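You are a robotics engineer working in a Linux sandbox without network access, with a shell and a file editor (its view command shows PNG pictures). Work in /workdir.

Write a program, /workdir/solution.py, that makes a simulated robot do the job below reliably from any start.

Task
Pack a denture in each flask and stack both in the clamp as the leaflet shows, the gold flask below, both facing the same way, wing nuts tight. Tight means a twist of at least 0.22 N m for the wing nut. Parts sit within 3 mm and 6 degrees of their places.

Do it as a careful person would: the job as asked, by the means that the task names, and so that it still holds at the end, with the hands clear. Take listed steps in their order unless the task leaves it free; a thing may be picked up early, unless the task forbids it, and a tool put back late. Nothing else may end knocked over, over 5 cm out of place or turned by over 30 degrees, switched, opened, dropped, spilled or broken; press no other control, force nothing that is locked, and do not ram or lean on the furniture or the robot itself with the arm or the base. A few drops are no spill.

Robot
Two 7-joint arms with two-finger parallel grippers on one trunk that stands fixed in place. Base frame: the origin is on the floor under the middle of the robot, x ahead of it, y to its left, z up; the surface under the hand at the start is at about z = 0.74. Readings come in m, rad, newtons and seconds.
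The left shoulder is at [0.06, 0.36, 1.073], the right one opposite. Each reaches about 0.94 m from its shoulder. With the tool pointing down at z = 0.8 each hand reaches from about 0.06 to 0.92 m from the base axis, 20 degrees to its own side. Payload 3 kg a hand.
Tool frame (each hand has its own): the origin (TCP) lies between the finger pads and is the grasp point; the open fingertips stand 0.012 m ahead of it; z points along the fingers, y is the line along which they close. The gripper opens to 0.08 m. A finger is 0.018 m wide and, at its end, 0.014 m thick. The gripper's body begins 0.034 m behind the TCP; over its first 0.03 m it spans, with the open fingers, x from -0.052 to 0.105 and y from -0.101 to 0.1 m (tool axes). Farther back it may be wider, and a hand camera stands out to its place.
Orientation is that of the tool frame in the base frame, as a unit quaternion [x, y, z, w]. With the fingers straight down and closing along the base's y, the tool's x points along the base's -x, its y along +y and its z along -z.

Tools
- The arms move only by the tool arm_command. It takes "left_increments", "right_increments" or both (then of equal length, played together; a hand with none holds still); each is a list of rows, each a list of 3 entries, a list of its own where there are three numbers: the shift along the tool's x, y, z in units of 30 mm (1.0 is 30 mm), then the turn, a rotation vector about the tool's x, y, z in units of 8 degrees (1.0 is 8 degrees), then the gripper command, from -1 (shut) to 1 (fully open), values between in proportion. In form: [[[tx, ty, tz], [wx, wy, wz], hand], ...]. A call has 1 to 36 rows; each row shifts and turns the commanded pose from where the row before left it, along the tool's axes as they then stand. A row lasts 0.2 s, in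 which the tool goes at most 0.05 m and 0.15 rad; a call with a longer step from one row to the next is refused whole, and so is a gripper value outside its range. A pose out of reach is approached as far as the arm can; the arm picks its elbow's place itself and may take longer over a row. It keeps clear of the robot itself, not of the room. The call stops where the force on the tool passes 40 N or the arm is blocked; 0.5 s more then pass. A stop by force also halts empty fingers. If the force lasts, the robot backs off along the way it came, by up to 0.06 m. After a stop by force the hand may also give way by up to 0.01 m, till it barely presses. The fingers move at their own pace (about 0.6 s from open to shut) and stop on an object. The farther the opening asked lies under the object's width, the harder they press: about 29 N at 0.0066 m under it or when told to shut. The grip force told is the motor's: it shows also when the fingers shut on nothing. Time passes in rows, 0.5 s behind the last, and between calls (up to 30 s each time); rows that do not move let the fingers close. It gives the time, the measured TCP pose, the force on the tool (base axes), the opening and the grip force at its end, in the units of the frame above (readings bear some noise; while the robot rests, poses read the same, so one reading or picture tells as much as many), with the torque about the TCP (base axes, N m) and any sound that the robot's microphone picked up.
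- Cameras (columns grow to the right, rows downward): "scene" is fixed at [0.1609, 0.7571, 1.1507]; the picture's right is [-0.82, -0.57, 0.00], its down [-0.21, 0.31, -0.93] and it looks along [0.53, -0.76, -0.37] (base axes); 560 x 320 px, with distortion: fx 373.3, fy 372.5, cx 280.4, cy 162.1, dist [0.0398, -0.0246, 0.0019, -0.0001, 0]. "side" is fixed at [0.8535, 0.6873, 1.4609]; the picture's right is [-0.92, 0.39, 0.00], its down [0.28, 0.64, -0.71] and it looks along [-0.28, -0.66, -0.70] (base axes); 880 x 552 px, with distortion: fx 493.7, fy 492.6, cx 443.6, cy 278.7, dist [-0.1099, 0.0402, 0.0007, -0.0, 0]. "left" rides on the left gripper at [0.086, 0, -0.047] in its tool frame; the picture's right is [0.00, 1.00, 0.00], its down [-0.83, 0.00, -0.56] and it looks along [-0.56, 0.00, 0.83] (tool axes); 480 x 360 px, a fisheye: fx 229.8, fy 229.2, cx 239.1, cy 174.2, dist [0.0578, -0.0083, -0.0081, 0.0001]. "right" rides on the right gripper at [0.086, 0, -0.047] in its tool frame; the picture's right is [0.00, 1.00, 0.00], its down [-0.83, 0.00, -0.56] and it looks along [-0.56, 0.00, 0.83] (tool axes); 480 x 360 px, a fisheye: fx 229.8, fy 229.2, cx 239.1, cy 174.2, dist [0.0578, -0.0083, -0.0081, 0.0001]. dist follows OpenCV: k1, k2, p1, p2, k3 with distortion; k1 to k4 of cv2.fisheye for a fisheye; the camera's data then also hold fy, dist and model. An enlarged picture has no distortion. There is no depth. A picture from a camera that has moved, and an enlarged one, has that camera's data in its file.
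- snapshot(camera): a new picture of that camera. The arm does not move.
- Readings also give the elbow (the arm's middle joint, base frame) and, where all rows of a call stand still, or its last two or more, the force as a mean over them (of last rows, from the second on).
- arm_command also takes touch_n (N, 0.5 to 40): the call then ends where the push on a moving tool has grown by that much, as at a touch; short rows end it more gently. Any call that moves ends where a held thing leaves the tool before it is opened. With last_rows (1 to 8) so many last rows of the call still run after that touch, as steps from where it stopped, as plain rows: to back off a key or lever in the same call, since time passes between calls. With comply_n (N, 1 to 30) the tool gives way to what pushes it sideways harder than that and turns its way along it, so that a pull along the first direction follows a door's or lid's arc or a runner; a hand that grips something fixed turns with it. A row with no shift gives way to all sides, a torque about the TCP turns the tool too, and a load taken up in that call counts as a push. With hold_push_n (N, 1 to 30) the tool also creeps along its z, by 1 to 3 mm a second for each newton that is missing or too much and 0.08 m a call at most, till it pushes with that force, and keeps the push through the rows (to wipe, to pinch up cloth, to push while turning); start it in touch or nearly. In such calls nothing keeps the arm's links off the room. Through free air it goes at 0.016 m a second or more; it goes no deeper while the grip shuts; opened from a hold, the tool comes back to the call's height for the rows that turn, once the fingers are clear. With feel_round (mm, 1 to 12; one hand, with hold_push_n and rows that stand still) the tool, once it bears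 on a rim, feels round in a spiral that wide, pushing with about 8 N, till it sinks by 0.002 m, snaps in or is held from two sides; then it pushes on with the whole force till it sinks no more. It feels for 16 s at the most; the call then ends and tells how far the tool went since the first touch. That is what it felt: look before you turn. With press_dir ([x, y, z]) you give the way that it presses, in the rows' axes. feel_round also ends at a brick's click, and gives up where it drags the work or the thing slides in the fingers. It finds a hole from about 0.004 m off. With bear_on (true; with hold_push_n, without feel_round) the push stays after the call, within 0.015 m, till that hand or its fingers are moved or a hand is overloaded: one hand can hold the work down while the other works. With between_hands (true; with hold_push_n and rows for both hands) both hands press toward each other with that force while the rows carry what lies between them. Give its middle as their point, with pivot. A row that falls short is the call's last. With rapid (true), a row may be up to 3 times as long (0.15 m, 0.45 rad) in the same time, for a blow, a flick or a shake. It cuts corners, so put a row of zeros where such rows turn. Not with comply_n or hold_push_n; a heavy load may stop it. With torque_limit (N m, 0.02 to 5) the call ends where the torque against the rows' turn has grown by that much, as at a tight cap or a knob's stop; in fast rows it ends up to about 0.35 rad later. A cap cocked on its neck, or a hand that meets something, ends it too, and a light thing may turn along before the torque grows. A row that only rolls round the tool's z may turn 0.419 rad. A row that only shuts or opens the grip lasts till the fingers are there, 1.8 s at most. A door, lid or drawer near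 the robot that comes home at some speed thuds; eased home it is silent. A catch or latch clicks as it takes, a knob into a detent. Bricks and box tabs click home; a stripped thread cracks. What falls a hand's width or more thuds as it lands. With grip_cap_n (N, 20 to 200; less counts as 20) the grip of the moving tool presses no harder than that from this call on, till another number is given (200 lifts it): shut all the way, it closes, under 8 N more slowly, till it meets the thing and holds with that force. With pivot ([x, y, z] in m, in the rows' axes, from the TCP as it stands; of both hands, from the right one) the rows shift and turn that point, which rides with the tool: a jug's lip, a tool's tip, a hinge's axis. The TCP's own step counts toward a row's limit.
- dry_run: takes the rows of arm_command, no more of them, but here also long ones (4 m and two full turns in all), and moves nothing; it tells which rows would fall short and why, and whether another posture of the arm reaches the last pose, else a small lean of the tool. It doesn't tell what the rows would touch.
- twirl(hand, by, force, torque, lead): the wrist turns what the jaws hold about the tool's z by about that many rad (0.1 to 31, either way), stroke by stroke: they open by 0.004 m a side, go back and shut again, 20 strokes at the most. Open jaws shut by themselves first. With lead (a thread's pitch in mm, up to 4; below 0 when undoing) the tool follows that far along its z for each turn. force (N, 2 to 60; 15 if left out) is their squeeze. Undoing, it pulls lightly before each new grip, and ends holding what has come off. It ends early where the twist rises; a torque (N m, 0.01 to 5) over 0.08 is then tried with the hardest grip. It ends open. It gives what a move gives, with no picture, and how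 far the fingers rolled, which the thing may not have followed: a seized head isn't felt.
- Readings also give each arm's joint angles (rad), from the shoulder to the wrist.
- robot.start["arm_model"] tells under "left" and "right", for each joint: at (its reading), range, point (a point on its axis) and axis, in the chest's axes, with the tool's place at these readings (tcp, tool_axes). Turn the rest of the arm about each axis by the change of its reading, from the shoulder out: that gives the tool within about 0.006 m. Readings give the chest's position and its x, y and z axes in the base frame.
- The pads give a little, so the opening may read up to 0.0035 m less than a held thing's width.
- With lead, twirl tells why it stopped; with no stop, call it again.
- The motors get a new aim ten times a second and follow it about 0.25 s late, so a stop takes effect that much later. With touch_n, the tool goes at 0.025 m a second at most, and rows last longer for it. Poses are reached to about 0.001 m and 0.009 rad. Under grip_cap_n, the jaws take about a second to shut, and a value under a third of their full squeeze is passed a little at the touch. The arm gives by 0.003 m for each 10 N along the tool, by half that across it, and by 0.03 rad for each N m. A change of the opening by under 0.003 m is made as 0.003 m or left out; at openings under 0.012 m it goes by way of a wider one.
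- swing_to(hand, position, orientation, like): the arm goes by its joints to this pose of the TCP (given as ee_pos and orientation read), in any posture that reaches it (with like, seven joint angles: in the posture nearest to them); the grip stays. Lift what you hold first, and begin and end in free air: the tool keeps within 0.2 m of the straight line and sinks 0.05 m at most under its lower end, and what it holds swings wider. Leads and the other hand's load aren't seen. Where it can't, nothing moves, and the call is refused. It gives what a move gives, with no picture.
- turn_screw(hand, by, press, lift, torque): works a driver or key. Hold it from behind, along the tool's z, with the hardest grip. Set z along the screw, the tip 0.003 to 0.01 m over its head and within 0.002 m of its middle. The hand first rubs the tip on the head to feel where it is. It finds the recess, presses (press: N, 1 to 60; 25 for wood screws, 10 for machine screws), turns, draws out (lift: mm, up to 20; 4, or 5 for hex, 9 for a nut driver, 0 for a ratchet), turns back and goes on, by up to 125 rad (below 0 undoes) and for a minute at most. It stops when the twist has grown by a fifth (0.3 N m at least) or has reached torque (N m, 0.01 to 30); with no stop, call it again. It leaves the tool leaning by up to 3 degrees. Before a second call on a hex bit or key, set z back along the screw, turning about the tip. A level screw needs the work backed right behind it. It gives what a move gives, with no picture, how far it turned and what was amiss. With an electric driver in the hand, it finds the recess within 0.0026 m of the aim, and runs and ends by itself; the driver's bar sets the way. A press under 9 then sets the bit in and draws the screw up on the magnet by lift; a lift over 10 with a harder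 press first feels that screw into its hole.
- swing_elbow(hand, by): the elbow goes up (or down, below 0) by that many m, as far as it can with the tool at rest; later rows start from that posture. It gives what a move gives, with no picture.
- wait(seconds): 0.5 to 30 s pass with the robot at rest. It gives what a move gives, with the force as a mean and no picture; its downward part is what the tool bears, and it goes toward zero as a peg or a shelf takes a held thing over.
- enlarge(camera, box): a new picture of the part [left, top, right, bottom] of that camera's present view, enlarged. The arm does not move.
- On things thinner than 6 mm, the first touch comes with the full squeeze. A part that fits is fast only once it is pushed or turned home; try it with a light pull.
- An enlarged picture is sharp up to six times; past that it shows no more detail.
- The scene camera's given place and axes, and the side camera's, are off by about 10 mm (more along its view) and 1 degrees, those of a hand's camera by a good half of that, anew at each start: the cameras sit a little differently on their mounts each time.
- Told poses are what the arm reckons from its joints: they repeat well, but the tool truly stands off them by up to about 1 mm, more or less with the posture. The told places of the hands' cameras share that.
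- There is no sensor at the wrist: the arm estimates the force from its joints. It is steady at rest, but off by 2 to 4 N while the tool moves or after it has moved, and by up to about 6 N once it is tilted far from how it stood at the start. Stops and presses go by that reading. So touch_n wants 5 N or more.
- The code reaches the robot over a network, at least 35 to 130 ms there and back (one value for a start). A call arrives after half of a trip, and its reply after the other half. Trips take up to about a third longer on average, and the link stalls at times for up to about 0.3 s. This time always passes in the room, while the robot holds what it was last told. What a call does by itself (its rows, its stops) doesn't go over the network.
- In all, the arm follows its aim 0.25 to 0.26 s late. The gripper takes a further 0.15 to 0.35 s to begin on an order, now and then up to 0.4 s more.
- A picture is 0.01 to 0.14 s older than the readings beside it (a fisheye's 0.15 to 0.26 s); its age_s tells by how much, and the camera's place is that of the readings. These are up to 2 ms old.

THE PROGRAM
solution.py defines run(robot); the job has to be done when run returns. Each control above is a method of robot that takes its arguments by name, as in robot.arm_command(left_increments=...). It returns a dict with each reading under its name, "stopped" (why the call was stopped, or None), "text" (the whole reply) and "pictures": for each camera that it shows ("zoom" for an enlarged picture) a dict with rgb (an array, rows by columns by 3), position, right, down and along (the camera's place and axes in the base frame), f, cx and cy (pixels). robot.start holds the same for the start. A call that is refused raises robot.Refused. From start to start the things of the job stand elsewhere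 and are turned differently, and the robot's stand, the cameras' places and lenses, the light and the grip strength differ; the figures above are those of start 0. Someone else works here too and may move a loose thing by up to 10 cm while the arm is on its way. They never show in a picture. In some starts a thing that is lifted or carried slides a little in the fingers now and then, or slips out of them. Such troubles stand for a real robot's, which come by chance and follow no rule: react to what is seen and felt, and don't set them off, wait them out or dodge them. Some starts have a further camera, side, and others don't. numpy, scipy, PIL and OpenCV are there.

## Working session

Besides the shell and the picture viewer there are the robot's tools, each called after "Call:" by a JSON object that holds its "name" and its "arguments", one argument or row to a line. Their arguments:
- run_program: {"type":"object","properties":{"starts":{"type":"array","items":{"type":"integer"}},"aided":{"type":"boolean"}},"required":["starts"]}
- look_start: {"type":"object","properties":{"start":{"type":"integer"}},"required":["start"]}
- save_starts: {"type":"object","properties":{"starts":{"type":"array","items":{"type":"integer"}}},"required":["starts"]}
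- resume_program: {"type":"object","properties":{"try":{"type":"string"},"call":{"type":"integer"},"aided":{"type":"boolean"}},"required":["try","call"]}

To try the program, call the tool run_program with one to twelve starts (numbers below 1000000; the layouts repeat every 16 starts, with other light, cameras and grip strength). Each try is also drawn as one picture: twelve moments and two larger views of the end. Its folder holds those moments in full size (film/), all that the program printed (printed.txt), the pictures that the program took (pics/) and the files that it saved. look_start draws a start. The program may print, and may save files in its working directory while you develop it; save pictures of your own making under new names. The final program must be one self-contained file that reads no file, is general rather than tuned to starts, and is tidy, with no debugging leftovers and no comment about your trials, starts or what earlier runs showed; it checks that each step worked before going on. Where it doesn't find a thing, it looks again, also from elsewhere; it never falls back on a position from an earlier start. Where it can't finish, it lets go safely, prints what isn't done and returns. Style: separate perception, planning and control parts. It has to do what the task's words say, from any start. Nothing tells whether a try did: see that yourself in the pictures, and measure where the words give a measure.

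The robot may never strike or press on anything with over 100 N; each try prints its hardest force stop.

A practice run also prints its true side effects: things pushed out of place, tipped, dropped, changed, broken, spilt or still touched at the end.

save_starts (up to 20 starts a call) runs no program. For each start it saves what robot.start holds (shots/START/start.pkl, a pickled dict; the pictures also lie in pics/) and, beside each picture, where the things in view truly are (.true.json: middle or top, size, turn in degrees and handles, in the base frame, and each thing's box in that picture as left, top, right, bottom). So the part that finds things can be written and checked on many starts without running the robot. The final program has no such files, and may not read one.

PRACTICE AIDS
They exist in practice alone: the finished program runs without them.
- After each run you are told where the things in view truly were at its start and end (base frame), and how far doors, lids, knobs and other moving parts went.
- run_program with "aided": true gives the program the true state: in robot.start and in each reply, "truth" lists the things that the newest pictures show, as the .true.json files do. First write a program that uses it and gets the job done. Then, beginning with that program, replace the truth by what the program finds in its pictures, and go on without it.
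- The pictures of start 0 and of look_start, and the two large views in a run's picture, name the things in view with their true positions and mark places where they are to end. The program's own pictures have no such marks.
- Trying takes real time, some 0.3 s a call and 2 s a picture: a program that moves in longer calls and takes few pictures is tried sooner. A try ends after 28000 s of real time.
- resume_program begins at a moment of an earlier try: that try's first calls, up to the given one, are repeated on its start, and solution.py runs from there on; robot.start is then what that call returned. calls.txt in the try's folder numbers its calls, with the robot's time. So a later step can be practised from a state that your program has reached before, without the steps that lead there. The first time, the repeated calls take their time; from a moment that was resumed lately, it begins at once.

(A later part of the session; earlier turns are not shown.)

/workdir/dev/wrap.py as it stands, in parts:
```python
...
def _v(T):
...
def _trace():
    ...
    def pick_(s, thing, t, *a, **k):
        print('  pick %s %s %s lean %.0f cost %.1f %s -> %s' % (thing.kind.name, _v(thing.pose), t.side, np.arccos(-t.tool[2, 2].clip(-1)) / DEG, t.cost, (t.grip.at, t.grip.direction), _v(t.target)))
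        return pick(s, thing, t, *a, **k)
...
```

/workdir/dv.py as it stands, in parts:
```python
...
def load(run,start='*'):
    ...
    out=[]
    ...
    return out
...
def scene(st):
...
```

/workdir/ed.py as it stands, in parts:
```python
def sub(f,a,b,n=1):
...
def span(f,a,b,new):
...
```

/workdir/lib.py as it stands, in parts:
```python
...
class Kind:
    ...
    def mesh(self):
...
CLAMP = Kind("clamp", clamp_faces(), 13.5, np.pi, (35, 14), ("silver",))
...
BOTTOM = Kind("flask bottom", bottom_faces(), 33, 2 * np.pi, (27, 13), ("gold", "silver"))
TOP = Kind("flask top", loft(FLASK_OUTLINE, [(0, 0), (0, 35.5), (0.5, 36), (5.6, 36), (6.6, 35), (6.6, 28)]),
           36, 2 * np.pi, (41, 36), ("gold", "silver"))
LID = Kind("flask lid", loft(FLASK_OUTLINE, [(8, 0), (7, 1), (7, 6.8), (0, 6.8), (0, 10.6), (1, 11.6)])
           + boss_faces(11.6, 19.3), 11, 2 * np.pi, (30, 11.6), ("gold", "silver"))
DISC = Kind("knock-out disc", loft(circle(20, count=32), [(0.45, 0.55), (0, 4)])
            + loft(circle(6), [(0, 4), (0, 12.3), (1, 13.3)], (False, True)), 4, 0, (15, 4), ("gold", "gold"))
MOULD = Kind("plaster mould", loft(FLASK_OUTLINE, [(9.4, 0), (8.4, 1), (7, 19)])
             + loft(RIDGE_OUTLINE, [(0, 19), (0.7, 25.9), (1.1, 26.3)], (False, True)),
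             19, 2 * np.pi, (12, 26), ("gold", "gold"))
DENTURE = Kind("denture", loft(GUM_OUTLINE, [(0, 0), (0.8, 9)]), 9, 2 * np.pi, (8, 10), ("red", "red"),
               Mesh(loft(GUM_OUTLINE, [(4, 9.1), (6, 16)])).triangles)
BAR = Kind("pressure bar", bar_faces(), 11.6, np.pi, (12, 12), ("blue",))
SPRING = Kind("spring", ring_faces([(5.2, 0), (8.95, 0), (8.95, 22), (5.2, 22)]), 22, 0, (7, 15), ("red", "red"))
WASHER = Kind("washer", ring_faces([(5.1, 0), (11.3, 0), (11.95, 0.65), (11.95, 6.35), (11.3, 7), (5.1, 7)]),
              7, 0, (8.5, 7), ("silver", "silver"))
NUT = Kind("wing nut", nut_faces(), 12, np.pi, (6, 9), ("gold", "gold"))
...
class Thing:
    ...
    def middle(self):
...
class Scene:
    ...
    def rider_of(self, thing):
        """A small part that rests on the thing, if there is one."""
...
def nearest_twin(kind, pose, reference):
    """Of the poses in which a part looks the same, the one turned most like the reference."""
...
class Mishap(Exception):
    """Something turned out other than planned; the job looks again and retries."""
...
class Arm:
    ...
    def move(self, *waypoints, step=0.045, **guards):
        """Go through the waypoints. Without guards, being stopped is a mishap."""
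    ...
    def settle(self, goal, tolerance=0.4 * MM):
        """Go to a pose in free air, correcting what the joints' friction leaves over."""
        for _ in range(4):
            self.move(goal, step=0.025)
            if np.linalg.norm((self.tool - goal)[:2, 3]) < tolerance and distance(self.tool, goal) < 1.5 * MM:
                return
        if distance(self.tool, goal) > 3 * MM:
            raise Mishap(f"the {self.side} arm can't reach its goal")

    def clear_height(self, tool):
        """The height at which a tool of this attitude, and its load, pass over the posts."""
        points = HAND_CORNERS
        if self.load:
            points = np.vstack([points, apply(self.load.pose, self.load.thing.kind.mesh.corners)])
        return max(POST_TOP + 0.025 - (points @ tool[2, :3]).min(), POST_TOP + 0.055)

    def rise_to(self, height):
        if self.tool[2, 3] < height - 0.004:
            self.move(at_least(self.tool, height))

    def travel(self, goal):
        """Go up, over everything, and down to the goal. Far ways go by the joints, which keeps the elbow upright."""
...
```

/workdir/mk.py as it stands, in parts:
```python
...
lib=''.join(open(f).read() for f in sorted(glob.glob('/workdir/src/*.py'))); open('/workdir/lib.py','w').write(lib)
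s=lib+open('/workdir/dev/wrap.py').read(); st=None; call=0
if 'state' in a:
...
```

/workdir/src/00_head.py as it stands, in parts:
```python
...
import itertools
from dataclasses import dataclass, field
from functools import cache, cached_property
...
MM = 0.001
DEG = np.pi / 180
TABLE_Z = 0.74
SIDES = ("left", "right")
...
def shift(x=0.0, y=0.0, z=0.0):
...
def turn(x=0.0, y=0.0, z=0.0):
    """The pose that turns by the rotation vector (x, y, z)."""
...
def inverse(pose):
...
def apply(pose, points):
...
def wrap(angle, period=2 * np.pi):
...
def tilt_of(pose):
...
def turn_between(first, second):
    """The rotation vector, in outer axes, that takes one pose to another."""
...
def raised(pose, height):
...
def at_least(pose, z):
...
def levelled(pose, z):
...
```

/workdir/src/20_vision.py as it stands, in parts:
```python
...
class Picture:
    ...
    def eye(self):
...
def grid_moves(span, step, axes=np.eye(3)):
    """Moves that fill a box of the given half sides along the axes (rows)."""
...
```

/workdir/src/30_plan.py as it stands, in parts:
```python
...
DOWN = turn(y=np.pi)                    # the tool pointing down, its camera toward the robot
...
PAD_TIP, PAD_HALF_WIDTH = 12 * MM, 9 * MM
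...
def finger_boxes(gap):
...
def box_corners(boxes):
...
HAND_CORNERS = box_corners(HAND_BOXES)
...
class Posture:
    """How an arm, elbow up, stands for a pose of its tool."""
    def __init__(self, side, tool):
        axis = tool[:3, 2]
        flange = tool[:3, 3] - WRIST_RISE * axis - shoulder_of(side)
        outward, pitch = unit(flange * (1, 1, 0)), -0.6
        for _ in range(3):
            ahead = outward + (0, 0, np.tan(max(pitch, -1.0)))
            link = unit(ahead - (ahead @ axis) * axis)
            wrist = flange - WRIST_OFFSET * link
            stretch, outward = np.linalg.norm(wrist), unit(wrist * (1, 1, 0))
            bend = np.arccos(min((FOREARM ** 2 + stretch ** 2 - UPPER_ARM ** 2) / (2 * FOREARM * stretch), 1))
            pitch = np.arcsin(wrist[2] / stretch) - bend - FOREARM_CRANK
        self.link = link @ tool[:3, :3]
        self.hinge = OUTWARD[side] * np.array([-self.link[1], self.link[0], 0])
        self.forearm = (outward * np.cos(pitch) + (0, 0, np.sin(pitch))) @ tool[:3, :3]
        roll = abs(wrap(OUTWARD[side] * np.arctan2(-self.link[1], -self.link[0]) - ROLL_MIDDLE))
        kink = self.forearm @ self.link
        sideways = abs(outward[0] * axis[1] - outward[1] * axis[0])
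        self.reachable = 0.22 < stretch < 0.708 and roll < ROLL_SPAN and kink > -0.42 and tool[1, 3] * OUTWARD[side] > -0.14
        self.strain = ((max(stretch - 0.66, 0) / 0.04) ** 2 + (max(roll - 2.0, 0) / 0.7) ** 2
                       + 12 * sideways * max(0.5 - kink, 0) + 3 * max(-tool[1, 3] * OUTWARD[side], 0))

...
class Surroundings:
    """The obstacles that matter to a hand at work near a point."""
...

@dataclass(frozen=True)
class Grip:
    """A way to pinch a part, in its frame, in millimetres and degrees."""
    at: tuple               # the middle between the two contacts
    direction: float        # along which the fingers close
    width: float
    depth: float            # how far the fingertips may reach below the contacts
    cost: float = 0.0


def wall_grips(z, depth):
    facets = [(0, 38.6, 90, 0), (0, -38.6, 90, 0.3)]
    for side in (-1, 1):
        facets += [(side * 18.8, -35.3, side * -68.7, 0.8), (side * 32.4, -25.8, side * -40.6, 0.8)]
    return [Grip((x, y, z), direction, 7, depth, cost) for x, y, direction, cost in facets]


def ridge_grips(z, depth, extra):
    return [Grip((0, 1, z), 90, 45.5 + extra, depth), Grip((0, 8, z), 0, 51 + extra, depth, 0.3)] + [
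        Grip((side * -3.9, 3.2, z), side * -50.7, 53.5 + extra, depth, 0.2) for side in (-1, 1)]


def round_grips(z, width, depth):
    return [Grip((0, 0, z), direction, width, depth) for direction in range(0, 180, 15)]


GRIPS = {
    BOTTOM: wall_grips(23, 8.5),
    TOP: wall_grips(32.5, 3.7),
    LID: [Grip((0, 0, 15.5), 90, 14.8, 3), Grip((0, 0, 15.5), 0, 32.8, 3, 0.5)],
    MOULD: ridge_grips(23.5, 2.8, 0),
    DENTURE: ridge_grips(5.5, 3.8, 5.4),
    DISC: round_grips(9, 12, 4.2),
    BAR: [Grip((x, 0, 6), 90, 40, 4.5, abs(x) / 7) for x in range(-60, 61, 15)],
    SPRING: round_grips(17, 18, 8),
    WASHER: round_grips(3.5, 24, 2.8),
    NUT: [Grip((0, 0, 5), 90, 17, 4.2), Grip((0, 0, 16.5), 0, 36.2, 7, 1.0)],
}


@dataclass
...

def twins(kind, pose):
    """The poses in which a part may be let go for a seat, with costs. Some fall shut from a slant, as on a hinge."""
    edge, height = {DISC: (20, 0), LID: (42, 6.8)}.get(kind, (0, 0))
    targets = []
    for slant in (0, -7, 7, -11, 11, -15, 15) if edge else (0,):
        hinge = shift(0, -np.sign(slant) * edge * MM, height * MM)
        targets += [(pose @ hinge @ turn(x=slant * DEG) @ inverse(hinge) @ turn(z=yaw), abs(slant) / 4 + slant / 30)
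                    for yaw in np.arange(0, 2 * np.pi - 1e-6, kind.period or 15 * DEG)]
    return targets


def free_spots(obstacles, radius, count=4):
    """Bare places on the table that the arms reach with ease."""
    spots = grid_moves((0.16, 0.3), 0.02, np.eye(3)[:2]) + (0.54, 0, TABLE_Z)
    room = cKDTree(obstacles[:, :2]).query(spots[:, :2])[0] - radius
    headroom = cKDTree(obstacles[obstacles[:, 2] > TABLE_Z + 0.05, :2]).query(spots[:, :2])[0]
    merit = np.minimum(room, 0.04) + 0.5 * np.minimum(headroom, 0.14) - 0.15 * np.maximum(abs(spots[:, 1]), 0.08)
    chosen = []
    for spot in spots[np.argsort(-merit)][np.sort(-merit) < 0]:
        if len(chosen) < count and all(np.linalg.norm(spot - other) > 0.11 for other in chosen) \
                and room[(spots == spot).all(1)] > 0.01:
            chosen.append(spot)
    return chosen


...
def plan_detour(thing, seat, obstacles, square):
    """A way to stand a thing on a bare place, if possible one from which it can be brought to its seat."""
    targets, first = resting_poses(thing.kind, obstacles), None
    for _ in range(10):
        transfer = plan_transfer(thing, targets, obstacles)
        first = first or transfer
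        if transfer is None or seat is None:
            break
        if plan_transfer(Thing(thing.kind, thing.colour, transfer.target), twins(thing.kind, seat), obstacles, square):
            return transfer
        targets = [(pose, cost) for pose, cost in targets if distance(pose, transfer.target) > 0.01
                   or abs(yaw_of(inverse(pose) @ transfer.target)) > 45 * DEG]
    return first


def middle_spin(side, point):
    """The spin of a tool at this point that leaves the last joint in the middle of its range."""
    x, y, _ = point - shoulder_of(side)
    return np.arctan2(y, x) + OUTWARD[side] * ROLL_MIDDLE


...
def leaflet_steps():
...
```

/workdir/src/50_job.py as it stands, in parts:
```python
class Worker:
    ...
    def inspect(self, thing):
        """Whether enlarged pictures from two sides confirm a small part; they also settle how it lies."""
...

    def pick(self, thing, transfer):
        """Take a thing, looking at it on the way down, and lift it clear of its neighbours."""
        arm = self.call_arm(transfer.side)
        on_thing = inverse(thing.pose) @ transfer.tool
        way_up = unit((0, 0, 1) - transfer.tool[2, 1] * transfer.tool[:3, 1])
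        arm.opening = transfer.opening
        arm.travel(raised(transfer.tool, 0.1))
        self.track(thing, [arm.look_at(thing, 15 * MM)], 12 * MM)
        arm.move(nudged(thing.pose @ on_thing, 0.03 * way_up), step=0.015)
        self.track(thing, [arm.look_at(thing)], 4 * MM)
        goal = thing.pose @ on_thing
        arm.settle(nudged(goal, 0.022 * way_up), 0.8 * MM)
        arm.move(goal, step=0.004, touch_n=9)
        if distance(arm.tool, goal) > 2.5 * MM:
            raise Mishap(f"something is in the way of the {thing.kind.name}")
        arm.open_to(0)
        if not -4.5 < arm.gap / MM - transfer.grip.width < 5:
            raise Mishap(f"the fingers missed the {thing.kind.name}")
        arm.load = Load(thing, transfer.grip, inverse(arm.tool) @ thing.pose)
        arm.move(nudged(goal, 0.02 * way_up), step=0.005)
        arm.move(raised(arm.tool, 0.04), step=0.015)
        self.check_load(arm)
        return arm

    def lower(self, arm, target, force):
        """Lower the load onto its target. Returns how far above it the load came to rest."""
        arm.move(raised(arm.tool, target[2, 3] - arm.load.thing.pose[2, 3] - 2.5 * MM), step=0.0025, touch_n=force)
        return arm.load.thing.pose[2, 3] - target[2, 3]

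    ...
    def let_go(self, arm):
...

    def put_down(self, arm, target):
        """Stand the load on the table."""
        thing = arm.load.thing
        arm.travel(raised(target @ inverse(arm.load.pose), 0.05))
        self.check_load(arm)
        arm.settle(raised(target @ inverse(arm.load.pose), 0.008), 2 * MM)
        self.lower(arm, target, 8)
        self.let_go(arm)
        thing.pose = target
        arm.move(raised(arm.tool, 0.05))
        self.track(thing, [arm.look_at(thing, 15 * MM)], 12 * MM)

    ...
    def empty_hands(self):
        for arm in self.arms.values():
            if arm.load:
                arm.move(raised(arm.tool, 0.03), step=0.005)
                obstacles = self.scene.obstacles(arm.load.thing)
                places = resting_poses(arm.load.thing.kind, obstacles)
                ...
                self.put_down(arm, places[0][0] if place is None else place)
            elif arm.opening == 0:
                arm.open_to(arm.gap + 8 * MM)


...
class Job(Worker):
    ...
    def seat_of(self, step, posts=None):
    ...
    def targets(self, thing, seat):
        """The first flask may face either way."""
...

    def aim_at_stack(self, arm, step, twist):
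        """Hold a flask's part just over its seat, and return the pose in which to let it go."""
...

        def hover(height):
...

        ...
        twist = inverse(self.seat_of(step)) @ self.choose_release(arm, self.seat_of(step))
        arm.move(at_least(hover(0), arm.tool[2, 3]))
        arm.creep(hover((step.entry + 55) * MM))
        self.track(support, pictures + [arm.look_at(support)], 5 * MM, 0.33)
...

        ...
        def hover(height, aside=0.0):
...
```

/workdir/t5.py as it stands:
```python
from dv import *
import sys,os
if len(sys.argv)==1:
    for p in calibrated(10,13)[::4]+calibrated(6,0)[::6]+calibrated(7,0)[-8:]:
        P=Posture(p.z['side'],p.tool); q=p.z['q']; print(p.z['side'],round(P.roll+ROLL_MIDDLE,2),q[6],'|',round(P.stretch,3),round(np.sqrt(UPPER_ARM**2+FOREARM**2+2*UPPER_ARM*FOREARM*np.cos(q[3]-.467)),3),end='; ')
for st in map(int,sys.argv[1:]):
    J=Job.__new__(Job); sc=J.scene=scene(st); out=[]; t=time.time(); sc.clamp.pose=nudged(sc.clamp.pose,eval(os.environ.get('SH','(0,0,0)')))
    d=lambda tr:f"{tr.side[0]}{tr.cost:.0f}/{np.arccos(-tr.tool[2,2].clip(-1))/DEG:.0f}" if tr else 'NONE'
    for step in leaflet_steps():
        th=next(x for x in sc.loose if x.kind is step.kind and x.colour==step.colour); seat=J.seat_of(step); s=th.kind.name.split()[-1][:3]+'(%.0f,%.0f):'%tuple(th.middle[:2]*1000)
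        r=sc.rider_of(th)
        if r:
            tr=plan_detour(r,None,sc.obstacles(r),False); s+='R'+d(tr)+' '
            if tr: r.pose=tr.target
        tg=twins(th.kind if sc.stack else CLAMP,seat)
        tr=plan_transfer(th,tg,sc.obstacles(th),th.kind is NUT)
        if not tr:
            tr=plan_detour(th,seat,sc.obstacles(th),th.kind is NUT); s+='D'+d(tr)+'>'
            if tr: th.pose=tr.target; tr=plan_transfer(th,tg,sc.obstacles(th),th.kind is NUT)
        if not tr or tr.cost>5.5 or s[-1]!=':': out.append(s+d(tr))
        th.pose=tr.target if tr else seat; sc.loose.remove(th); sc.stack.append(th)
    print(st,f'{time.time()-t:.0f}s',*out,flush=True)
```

View /workdir/tmp/m.png

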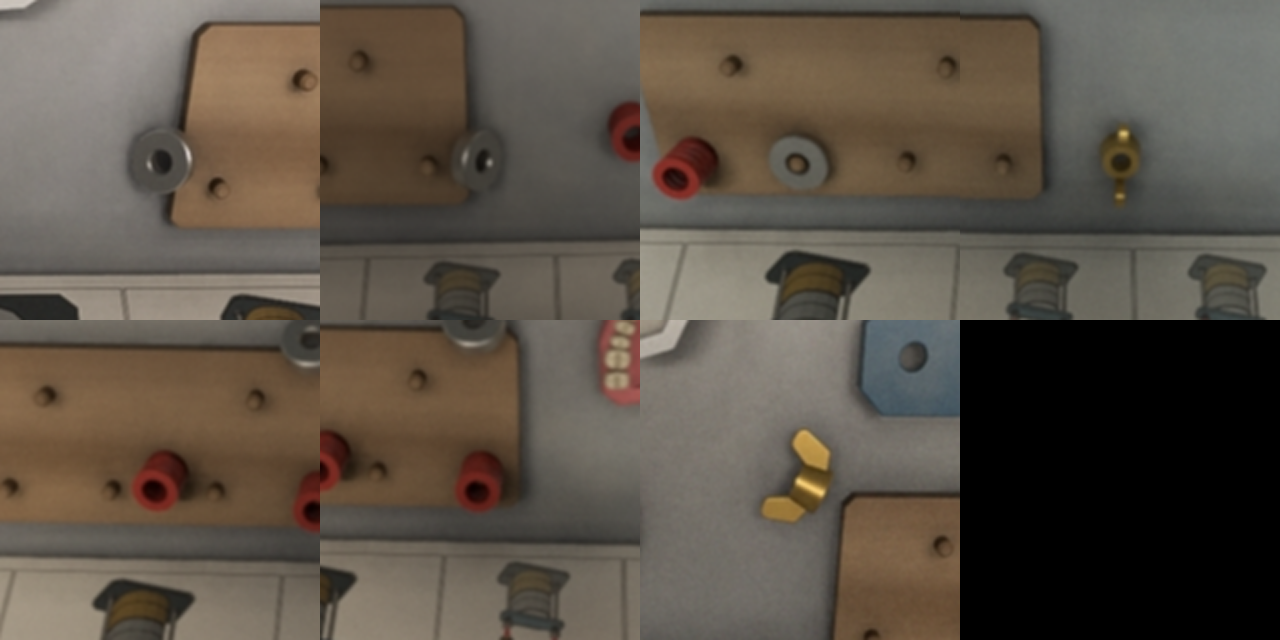

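```bash
cd /workdir && python - <<'E'
from ed import *
span('30_plan.py','@dataclass\nclass Transfer','def twins(','''@dataclass
class Pinch:
    """How a part is taken: where the tool stands, and how the part then sits in the tool frame."""
    grip: Grip
    tool: np.ndarray
    held: np.ndarray
    opening: float
    cost: float
    side: str = ""


def release_opening(grip):
    return max(grip.width + 6, 14) * MM


def pinches(thing, grip, attitudes, offsets):
    """Ways to realise a grip. An attitude is a lean about the pads' axis and two skews of that axis, in degrees."""
    at = np.array(grip.at) * MM
    contact = apply(thing.pose, at)
    depths = (1, 4, 9) if tilt_of(thing.pose) > 8 * DEG else (grip.depth, 0.6 * grip.depth)
    floors = {max(contact[2] - depth * MM, TABLE_Z + 0.6 * MM) for depth in depths}
    for flip, (lean, spin, skew) in itertools.product((-90, 90), attitudes):
        square = shift(*at) @ turn(z=(grip.direction + flip) * DEG) @ DOWN
        tool = thing.pose @ square @ turn(skew * DEG, 0, spin * DEG) @ turn(y=lean * DEG)
        rise_x, rise_y, rise_z = tool[2, :3]
        if -rise_z < np.cos(61 * DEG) or abs(rise_y) > 0.6 or not any(Posture(side, tool).reachable for side in SIDES):
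            continue
        awkward = grip.cost + min((lean / 25) ** 2, 5) + (abs(spin) + abs(skew)) / 4 + 3 * (1 + rise_z) + 8 * abs(rise_y)
        for floor, aside in itertools.product(floors, np.array(offsets) * MM):
            room = contact[2] - floor - (PAD_HALF_WIDTH - aside) * abs(rise_x) - (grip.width / 2 + 17) * MM * abs(rise_y)
            cover = min(room / -rise_z + 1.5 * MM * abs(rise_x), 12 * MM)
            hold = cover + (grip.height - grip.width / 2 * np.sin(abs(skew) * DEG)) * MM
            if hold > 1.5 * MM:
                reach = shift(aside * np.copysign(1, rise_x), 0, cover - PAD_TIP)
                for slack, extra in ((10, 0.0), (5, 2.5)):
                    yield Pinch(grip, tool @ reach, inverse(square @ turn(y=lean * DEG) @ reach),
                                max(grip.width + slack, 14) * MM, awkward + abs(aside) * 100 + 12 * MM / hold + extra)


def plan_pinch(thing, obstacles, onward, square=False):
    """The easiest way to take a thing, counting what onward(side, pinch, limit) asks for letting it go."""
    if not thing.kind.period and tilt_of(thing.pose) > 4 * DEG:
        thing.pose = thing.pose @ turn(z=np.arctan2(thing.pose[2, 1], thing.pose[2, 0]))
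    skews = list(itertools.product((0, 7), range(-21, 22, 7))) if thing.kind.small else [(0, 0)]
    plain = [(lean, 0, 0) for lean in (0, -10, 10, -22, 22, -35, 35)], (0, 3.5)
    fine = [(lean, *skew) for lean in range(-180, 180, 5) for skew in skews], (0, -3.5, 3.5, -6.5, 6.5)
    origin = Surroundings(obstacles, thing.middle)
    best, best_cost = None, np.inf
    for search in [([(0, 0, 0)], (0,))] if square else (plain, fine):
        choices = [pinch for grip in GRIPS[thing.kind][:1 if square else None] for pinch in pinches(thing, grip, *search)]
        for pinch, side in itertools.product(sorted(choices, key=lambda pinch: pinch.cost), SIDES):
            if pinch.cost > best_cost - 0.3:
                break
            cost = pinch.cost + origin.cost(side, pinch.tool, pinch.opening)
            if cost < best_cost:
                cost += onward(side, pinch, best_cost - cost)
            if cost < best_cost:
                best, best_cost = replace(pinch, side=side, cost=cost), cost
        if best_cost < 10:
            break
    return best


class Places:
    """Poses in which a part may be let go, as (pose, cost) pairs."""

    def __init__(self, poses, obstacles, margin=2.5 * MM):
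        self.poses = poses
        self.around = cache(lambda x, y: Surroundings(obstacles, (x, y), margin))

    def best(self, side, grip, held, limit=np.inf):
        """The cost and pose that suit a part held so; no pose if none costs less than the limit."""
        chosen = None
        for pose, cost in self.poses:
            if cost < limit:
                cost += self.around(*pose[:2, 3].round(2)).cost(side, pose @ inverse(held), release_opening(grip))
            if cost < limit:
                limit, chosen = cost, pose
        return (np.inf if chosen is None else limit), chosen

    def cost(self, side, pinch, limit):
        return self.best(side, pinch.grip, pinch.held, limit)[0]


''')
span('30_plan.py','def free_spots','def middle_spin','''def free_spots(obstacles, radius, count=5):
    """Bare places on the table that the arms reach with ease, the best first."""
    spots = grid_moves((0.16, 0.3), 0.02, np.eye(3)[:2]) + (0.55, 0, TABLE_Z)
    room = cKDTree(obstacles[:, :2]).query(spots[:, :2])[0] - radius
    headroom = cKDTree(obstacles[obstacles[:, 2] > TABLE_Z + 0.05, :2]).query(spots[:, :2])[0]
    merit = np.minimum(room, 0.04) + 0.5 * np.minimum(headroom, 0.14) - 0.15 * np.maximum(abs(spots[:, 1]), 0.08)
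    usable = room > min(0.008, room.max() - MM)
    chosen = []
    for spot in spots[usable][np.argsort(-merit[usable])]:
        if len(chosen) < count and all(np.linalg.norm(spot - other) > 0.11 for other in chosen):
            chosen.append(spot)
    return chosen


def uprightest(kind, held):
    """How nearly upright a part held so can be let go over the table: a cost, and its pose over the origin."""
    options = []
    for lean in np.arange(-60, 61, 2.5):
        tool = DOWN @ turn(y=lean * DEG)
        pose = tool @ held
        foot = apply(pose, kind.mesh.corners)[:, 2].min()
        hand = apply(tool, np.vstack([HAND_CORNERS, box_corners(finger_boxes(0))]))[:, 2].min()
        options.append((tilt_of(pose) / DEG / 3 + (lean / 40) ** 2 + 300 * max(foot - hand, 0),
                        shift(*-apply(pose, kind.mesh.middle)[:2], -min(foot, hand)) @ pose))
    return min(options, key=lambda option: option[0])


def resting_places(kind, held, obstacles):
    """Where a part held so can be stood on the table."""
    _, pose = uprightest(kind, held)
    spots = free_spots(obstacles, kind.mesh.radius * (1 + np.sin(tilt_of(pose))))
    return Places([(shift(*spot) @ turn(z=yaw * DEG) @ pose, 0.4 * rank)
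                   for rank, spot in enumerate(spots) for yaw in range(0, 360, 30)], obstacles, 0)


''')
sub('00_head.py','dataclass, field','dataclass, replace')
span('30_plan.py','    depth: float ','@dataclass\nclass Pinch','''    height: float           # how far the pinched faces reach above the contacts
    depth: float            # how far the fingertips may reach below them
    cost: float = 0.0


def wall_grips(z, height, depth, narrow):
    """Pinches of a flask's wall; its narrow facets cost extra."""
    facets = [(0, 38.6, 90, 0), (0, -38.6, 90, narrow)]
    for side in (-1, 1):
        facets += [(side * 18.8, -35.3, side * -68.7, 2 * narrow), (side * 32.4, -25.8, side * -40.6, 2 * narrow),
                   (side * 42.6, 10, 0, narrow)]
    return [Grip((x, y, z), direction, 7, height, depth, cost) for x, y, direction, cost in facets]


def ridge_grips(z, depth, extra):
    return [Grip((0, 1, z), 90, 45.5 + extra, 2.5, depth), Grip((0, 8, z), 0, 51 + extra, 2.5, depth, 0.3)] + [
        Grip((side * -3.9, 3.2, z), side * -50.7, 53.5 + extra, 2.5, depth, 0.2) for side in (-1, 1)]


def round_grips(z, width, height, depth, cost=0.0):
    return [Grip((0, 0, z), direction, width, height, depth, cost) for direction in range(0, 180, 15)]


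GRIPS = {
    BOTTOM: wall_grips(23, 3, 8.5, 0.5),
    TOP: wall_grips(32.5, 1, 3.7, 2.5),
    LID: [Grip((0, 0, 15.5), 90, 14.8, 1.5, 3), Grip((0, 0, 15.5), 0, 32.8, 1.5, 3, 0.5)],
    MOULD: ridge_grips(23.5, 3.4, 0),
    DENTURE: ridge_grips(5.5, 3.8, 5.4),
    DISC: round_grips(9, 12, 2, 4.2),
    BAR: [Grip((x, 0, 6), 90, 40, 2, 4.5, abs(x) / 7) for x in range(-60, 61, 15)],
    SPRING: round_grips(15, 18, 4, 12),
    WASHER: round_grips(3.5, 24, 3, 2.8),
    NUT: [Grip((0, 0, 5), 90, 17, 4, 4.2), Grip((0, 0, 16.5), 0, 36.2, 2, 12, 1.0)],
}


''')
sub('50_job.py','''    def pick(self, thing, transfer):''','''    def pick(self, thing, pinch):''')
s=open('src/50_job.py').read(); i=s.index('    def pick('); j=s.index('    def lower'); open('src/50_job.py','w').write(s[:i]+s[i:j].replace('transfer.','pinch.').replace('inverse(arm.tool) @ thing.pose)','inverse(arm.tool) @ goal @ pinch.held)')+s[j:])
span('50_job.py','    def put_down(','            elif arm.opening == 0','''    def put_down(self, arm):
        """Stand the load on a bare place of the table, as nearly upright as can be."""
        thing, grip, held = arm.load.thing, arm.load.grip, arm.load.pose
        _, place = resting_places(thing.kind, held, self.scene.obstacles(thing)).best(arm.side, grip, held)
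        if place is None:
            raise Mishap(f"no room for the {thing.kind.name}")
        arm.travel(raised(place @ inverse(held), 0.04))
        self.lower(arm, place, 8)
        self.let_go(arm)
        thing.pose = place

    def set_aside(self, thing):
        """Bring a thing to a bare place, to take it again from there."""
        pinch = plan_pinch(thing, self.scene.obstacles(thing), lambda _, pinch, __: uprightest(thing.kind, pinch.held)[0])
        if pinch is None:
            raise Mishap(f"no way to take the {thing.kind.name}")
        self.put_down(self.pick(thing, pinch))
        if not self.inspect(thing):
            raise Mishap(f"the {thing.kind.name} isn't where it was put")

    def empty_hands(self):
        for arm in self.arms.values():
            if arm.load:
                arm.move(raised(arm.tool, 0.03), step=0.005)
                self.put_down(arm)
''')
span('50_job.py','        for _ in range(3):\n            transfer','    def aim_at_stack','''        for _ in range(4):
            obstacles = self.scene.obstacles(thing)
            places = Places(self.targets(thing, seat), obstacles)
            pinch = tilt_of(thing.pose) < 8 * DEG and plan_pinch(thing, obstacles, places.cost, thing.kind is NUT)
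            if pinch:
                return self.pick(thing, pinch), inverse(seat) @ places.best(pinch.side, pinch.grip, pinch.held)[1]
            self.set_aside(thing)
        raise Mishap(f"no way to bring the {thing.kind.name} to its seat")

    def choose_release(self, arm, seat):
        """The pose in which to let the load go for its seat, given how it sits in the fingers."""
        thing = arm.load.thing
        poses = [(pose, cost + 3 * np.linalg.norm(turn_between(thing.pose, pose))) for pose, cost in self.targets(thing, seat)]
        _, target = Places(poses, self.scene.obstacles(thing), 0).best(arm.side, arm.load.grip, arm.load.pose)
        if target is None:
            raise Mishap(f"the {thing.kind.name} sits badly in the fingers")
        return target

''')
sub('50_job.py','        arm.move(at_least(hover(0), arm.tool[2, 3]))\n','        arm.move(at_least(hover(0), max(arm.tool[2, 3], arm.clear_height(hover(0)))))\n')
w=open('dev/wrap.py').read().replace("(t.grip.at, t.grip.direction), _v(t.target))","(t.grip.at, t.grip.direction), _v(t.held))"); open('dev/wrap.py','w').write(w)
open('t5.py','w').write('''from dv import *
import sys,os
for st in map(int,sys.argv[1:]):
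    J=Job.__new__(Job); sc=J.scene=scene(st); out=[]; t=time.time()
    d=lambda tr:f"{tr.side[0]}{tr.cost:.0f}/{np.arccos(-tr.tool[2,2].clip(-1))/DEG:.0f}"+(lambda a:'s%.0f'%a if a>1 else '')(np.linalg.norm(turn_between(th.pose,tr.tool@tr.held))/DEG) if tr else 'NONE'
    def aside(x):
        global th; o,th=th,x
        ob=sc.obstacles(x); p=plan_pinch(x,ob,lambda _,p,__:uprightest(x.kind,p.held)[0]); s=d(p)
        if p: q=resting_places(x.kind,p.held,ob).best(p.side,p.grip,p.held)[1]; s+='t%.0f'%(tilt_of(q)/DEG); x.pose=levelled(q,TABLE_Z)
        th=o; return s
    for step in leaflet_steps():
        th=next(x for x in sc.loose if x.kind is step.kind and x.colour==step.colour); seat=J.seat_of(step); s=th.kind.name.split()[-1][:3]+'(%.0f,%.0f):'%tuple(th.middle[:2]*1000)
        r=sc.rider_of(th)
        if r: s+='R'+aside(r)+' '
        for k in range(2):
            ob=sc.obstacles(th); P=Places(J.targets(th,seat),ob); tr=tilt_of(th.pose)<8*DEG and plan_pinch(th,ob,P.cost,th.kind is NUT)
            if tr or k: break
            s+='D'+aside(th)+'>'
        if not tr or tr.cost>9 or s[-1]!=':': out.append(s+d(tr))
        th.pose=nearest_twin(CLAMP,seat,P.best(tr.side,tr.grip,tr.held)[1]) if tr else seat; sc.loose.remove(th); sc.stack.append(th)
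    print(st,f'{time.time()-t:.0f}s',*out,flush=True)
''')
E
python mk.py; export OMP_NUM_THREADS=1; (python t5.py 0 1 2 3 4 5 6 7 9 10 > tmp/a.txt 2>&1 & python t5.py 13 15 8 11 12 14 > tmp/b.txt 2>&1; wait); cat tmp/a.txt tmp/b.txt
```

```text
0 5s den(781,-113):r12/10 bar(689,84):l18/45 nut(777,-39):Dr7/9s7t0>l2/0
1 9s lid(657,293):l9/0 bar(697,15):l19/45 was(744,-26):Dr14/2t0>l2/0 nut(571,-121):Dr3/10t0>l2/0 nut(668,-123):Dr5/22t1>l2/0
2 4s dis(769,287):Rl3/0t0 l2/0 spr(912,-189):r20/47s16 nut(636,60):Dl3/22t1>l2/0 nut(751,101):Dl2/0t0>r3/0
3 4s den(797,226):l12/45 nut(651,119):Dl5/35t0>r2/0
4 4s dis(772,-189):Rr4/5t0 r2/0 bar(704,51):l22/50 nut(774,-56):Dr9/22t1>l1/0
5 5s dis(809,-301):Rr6/6t0 r3/0 bar(692,-58):r19/45 nut(686,47):Dl6/35t0>l2/0
6 10s bar(701,66):r19/45 was(796,-24):Dr19/12s14t0>l2/0
7 8s bar(701,-21):r19/45 was(804,102):Dl21/45s16t0>l2/0 nut(774,-18):Dr5/5t0>l1/0
9 5s bar(693,75):r21/40
10 2s den(823,-110):Dr5/22t1>r2/0 nut(694,131):Dl4/22t1>r2/0 nut(687,36):Dr6/35t0>r2/0
Traceback (most recent call last):
  File "/workdir/t5.py", line 18, in <module>
    s+='D'+aside(th)+'>'
           ~~~~~^^^^
  File "/workdir/t5.py", line 9, in aside
    if p: q=resting_places(x.kind,p.held,ob).best(p.side,p.grip,p.held)[1]; s+='t%.0f'%(tilt_of(q)/DEG); x.pose=levelled(q,TABLE_Z)
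                                                                                        ~~~~~~~^^^
  File "/workdir/lib.py", line 68, in tilt_of
    return np.arccos(np.clip(pose[2, 2], -1, 1))
                             ~~~~^^^^^^
TypeError: 'NoneType' object is not subscriptable
```

```bash
cd /workdir && ls && wc -l src/*
```

```text
ba.py
build.sh
calall.py
dev
ds.py
dsv.py
dv.py
ed.py
fit2.py
fitfinger.py
fitparts.py
fitsmall.py
gauge.py
lg.sh
lib.py
mk.py
mont.py
opt.py
pics
post.py
rp.py
runs
shots
solution.py
src
start0
t1.py
t2.py
t3.py
t4.py
t5.py
t6.py
t7.py
t8.py
tmp
   96 src/00_head.py
   88 src/10_mesh.py
  114 src/15_shapes.py
  264 src/20_vision.py
   22 src/22_camera.py
  202 src/24_survey.py
   31 src/26_stereo.py
   85 src/28_scene.py
  372 src/30_plan.py
  204 src/40_arm.py
  331 src/50_job.py
 1809 total
```

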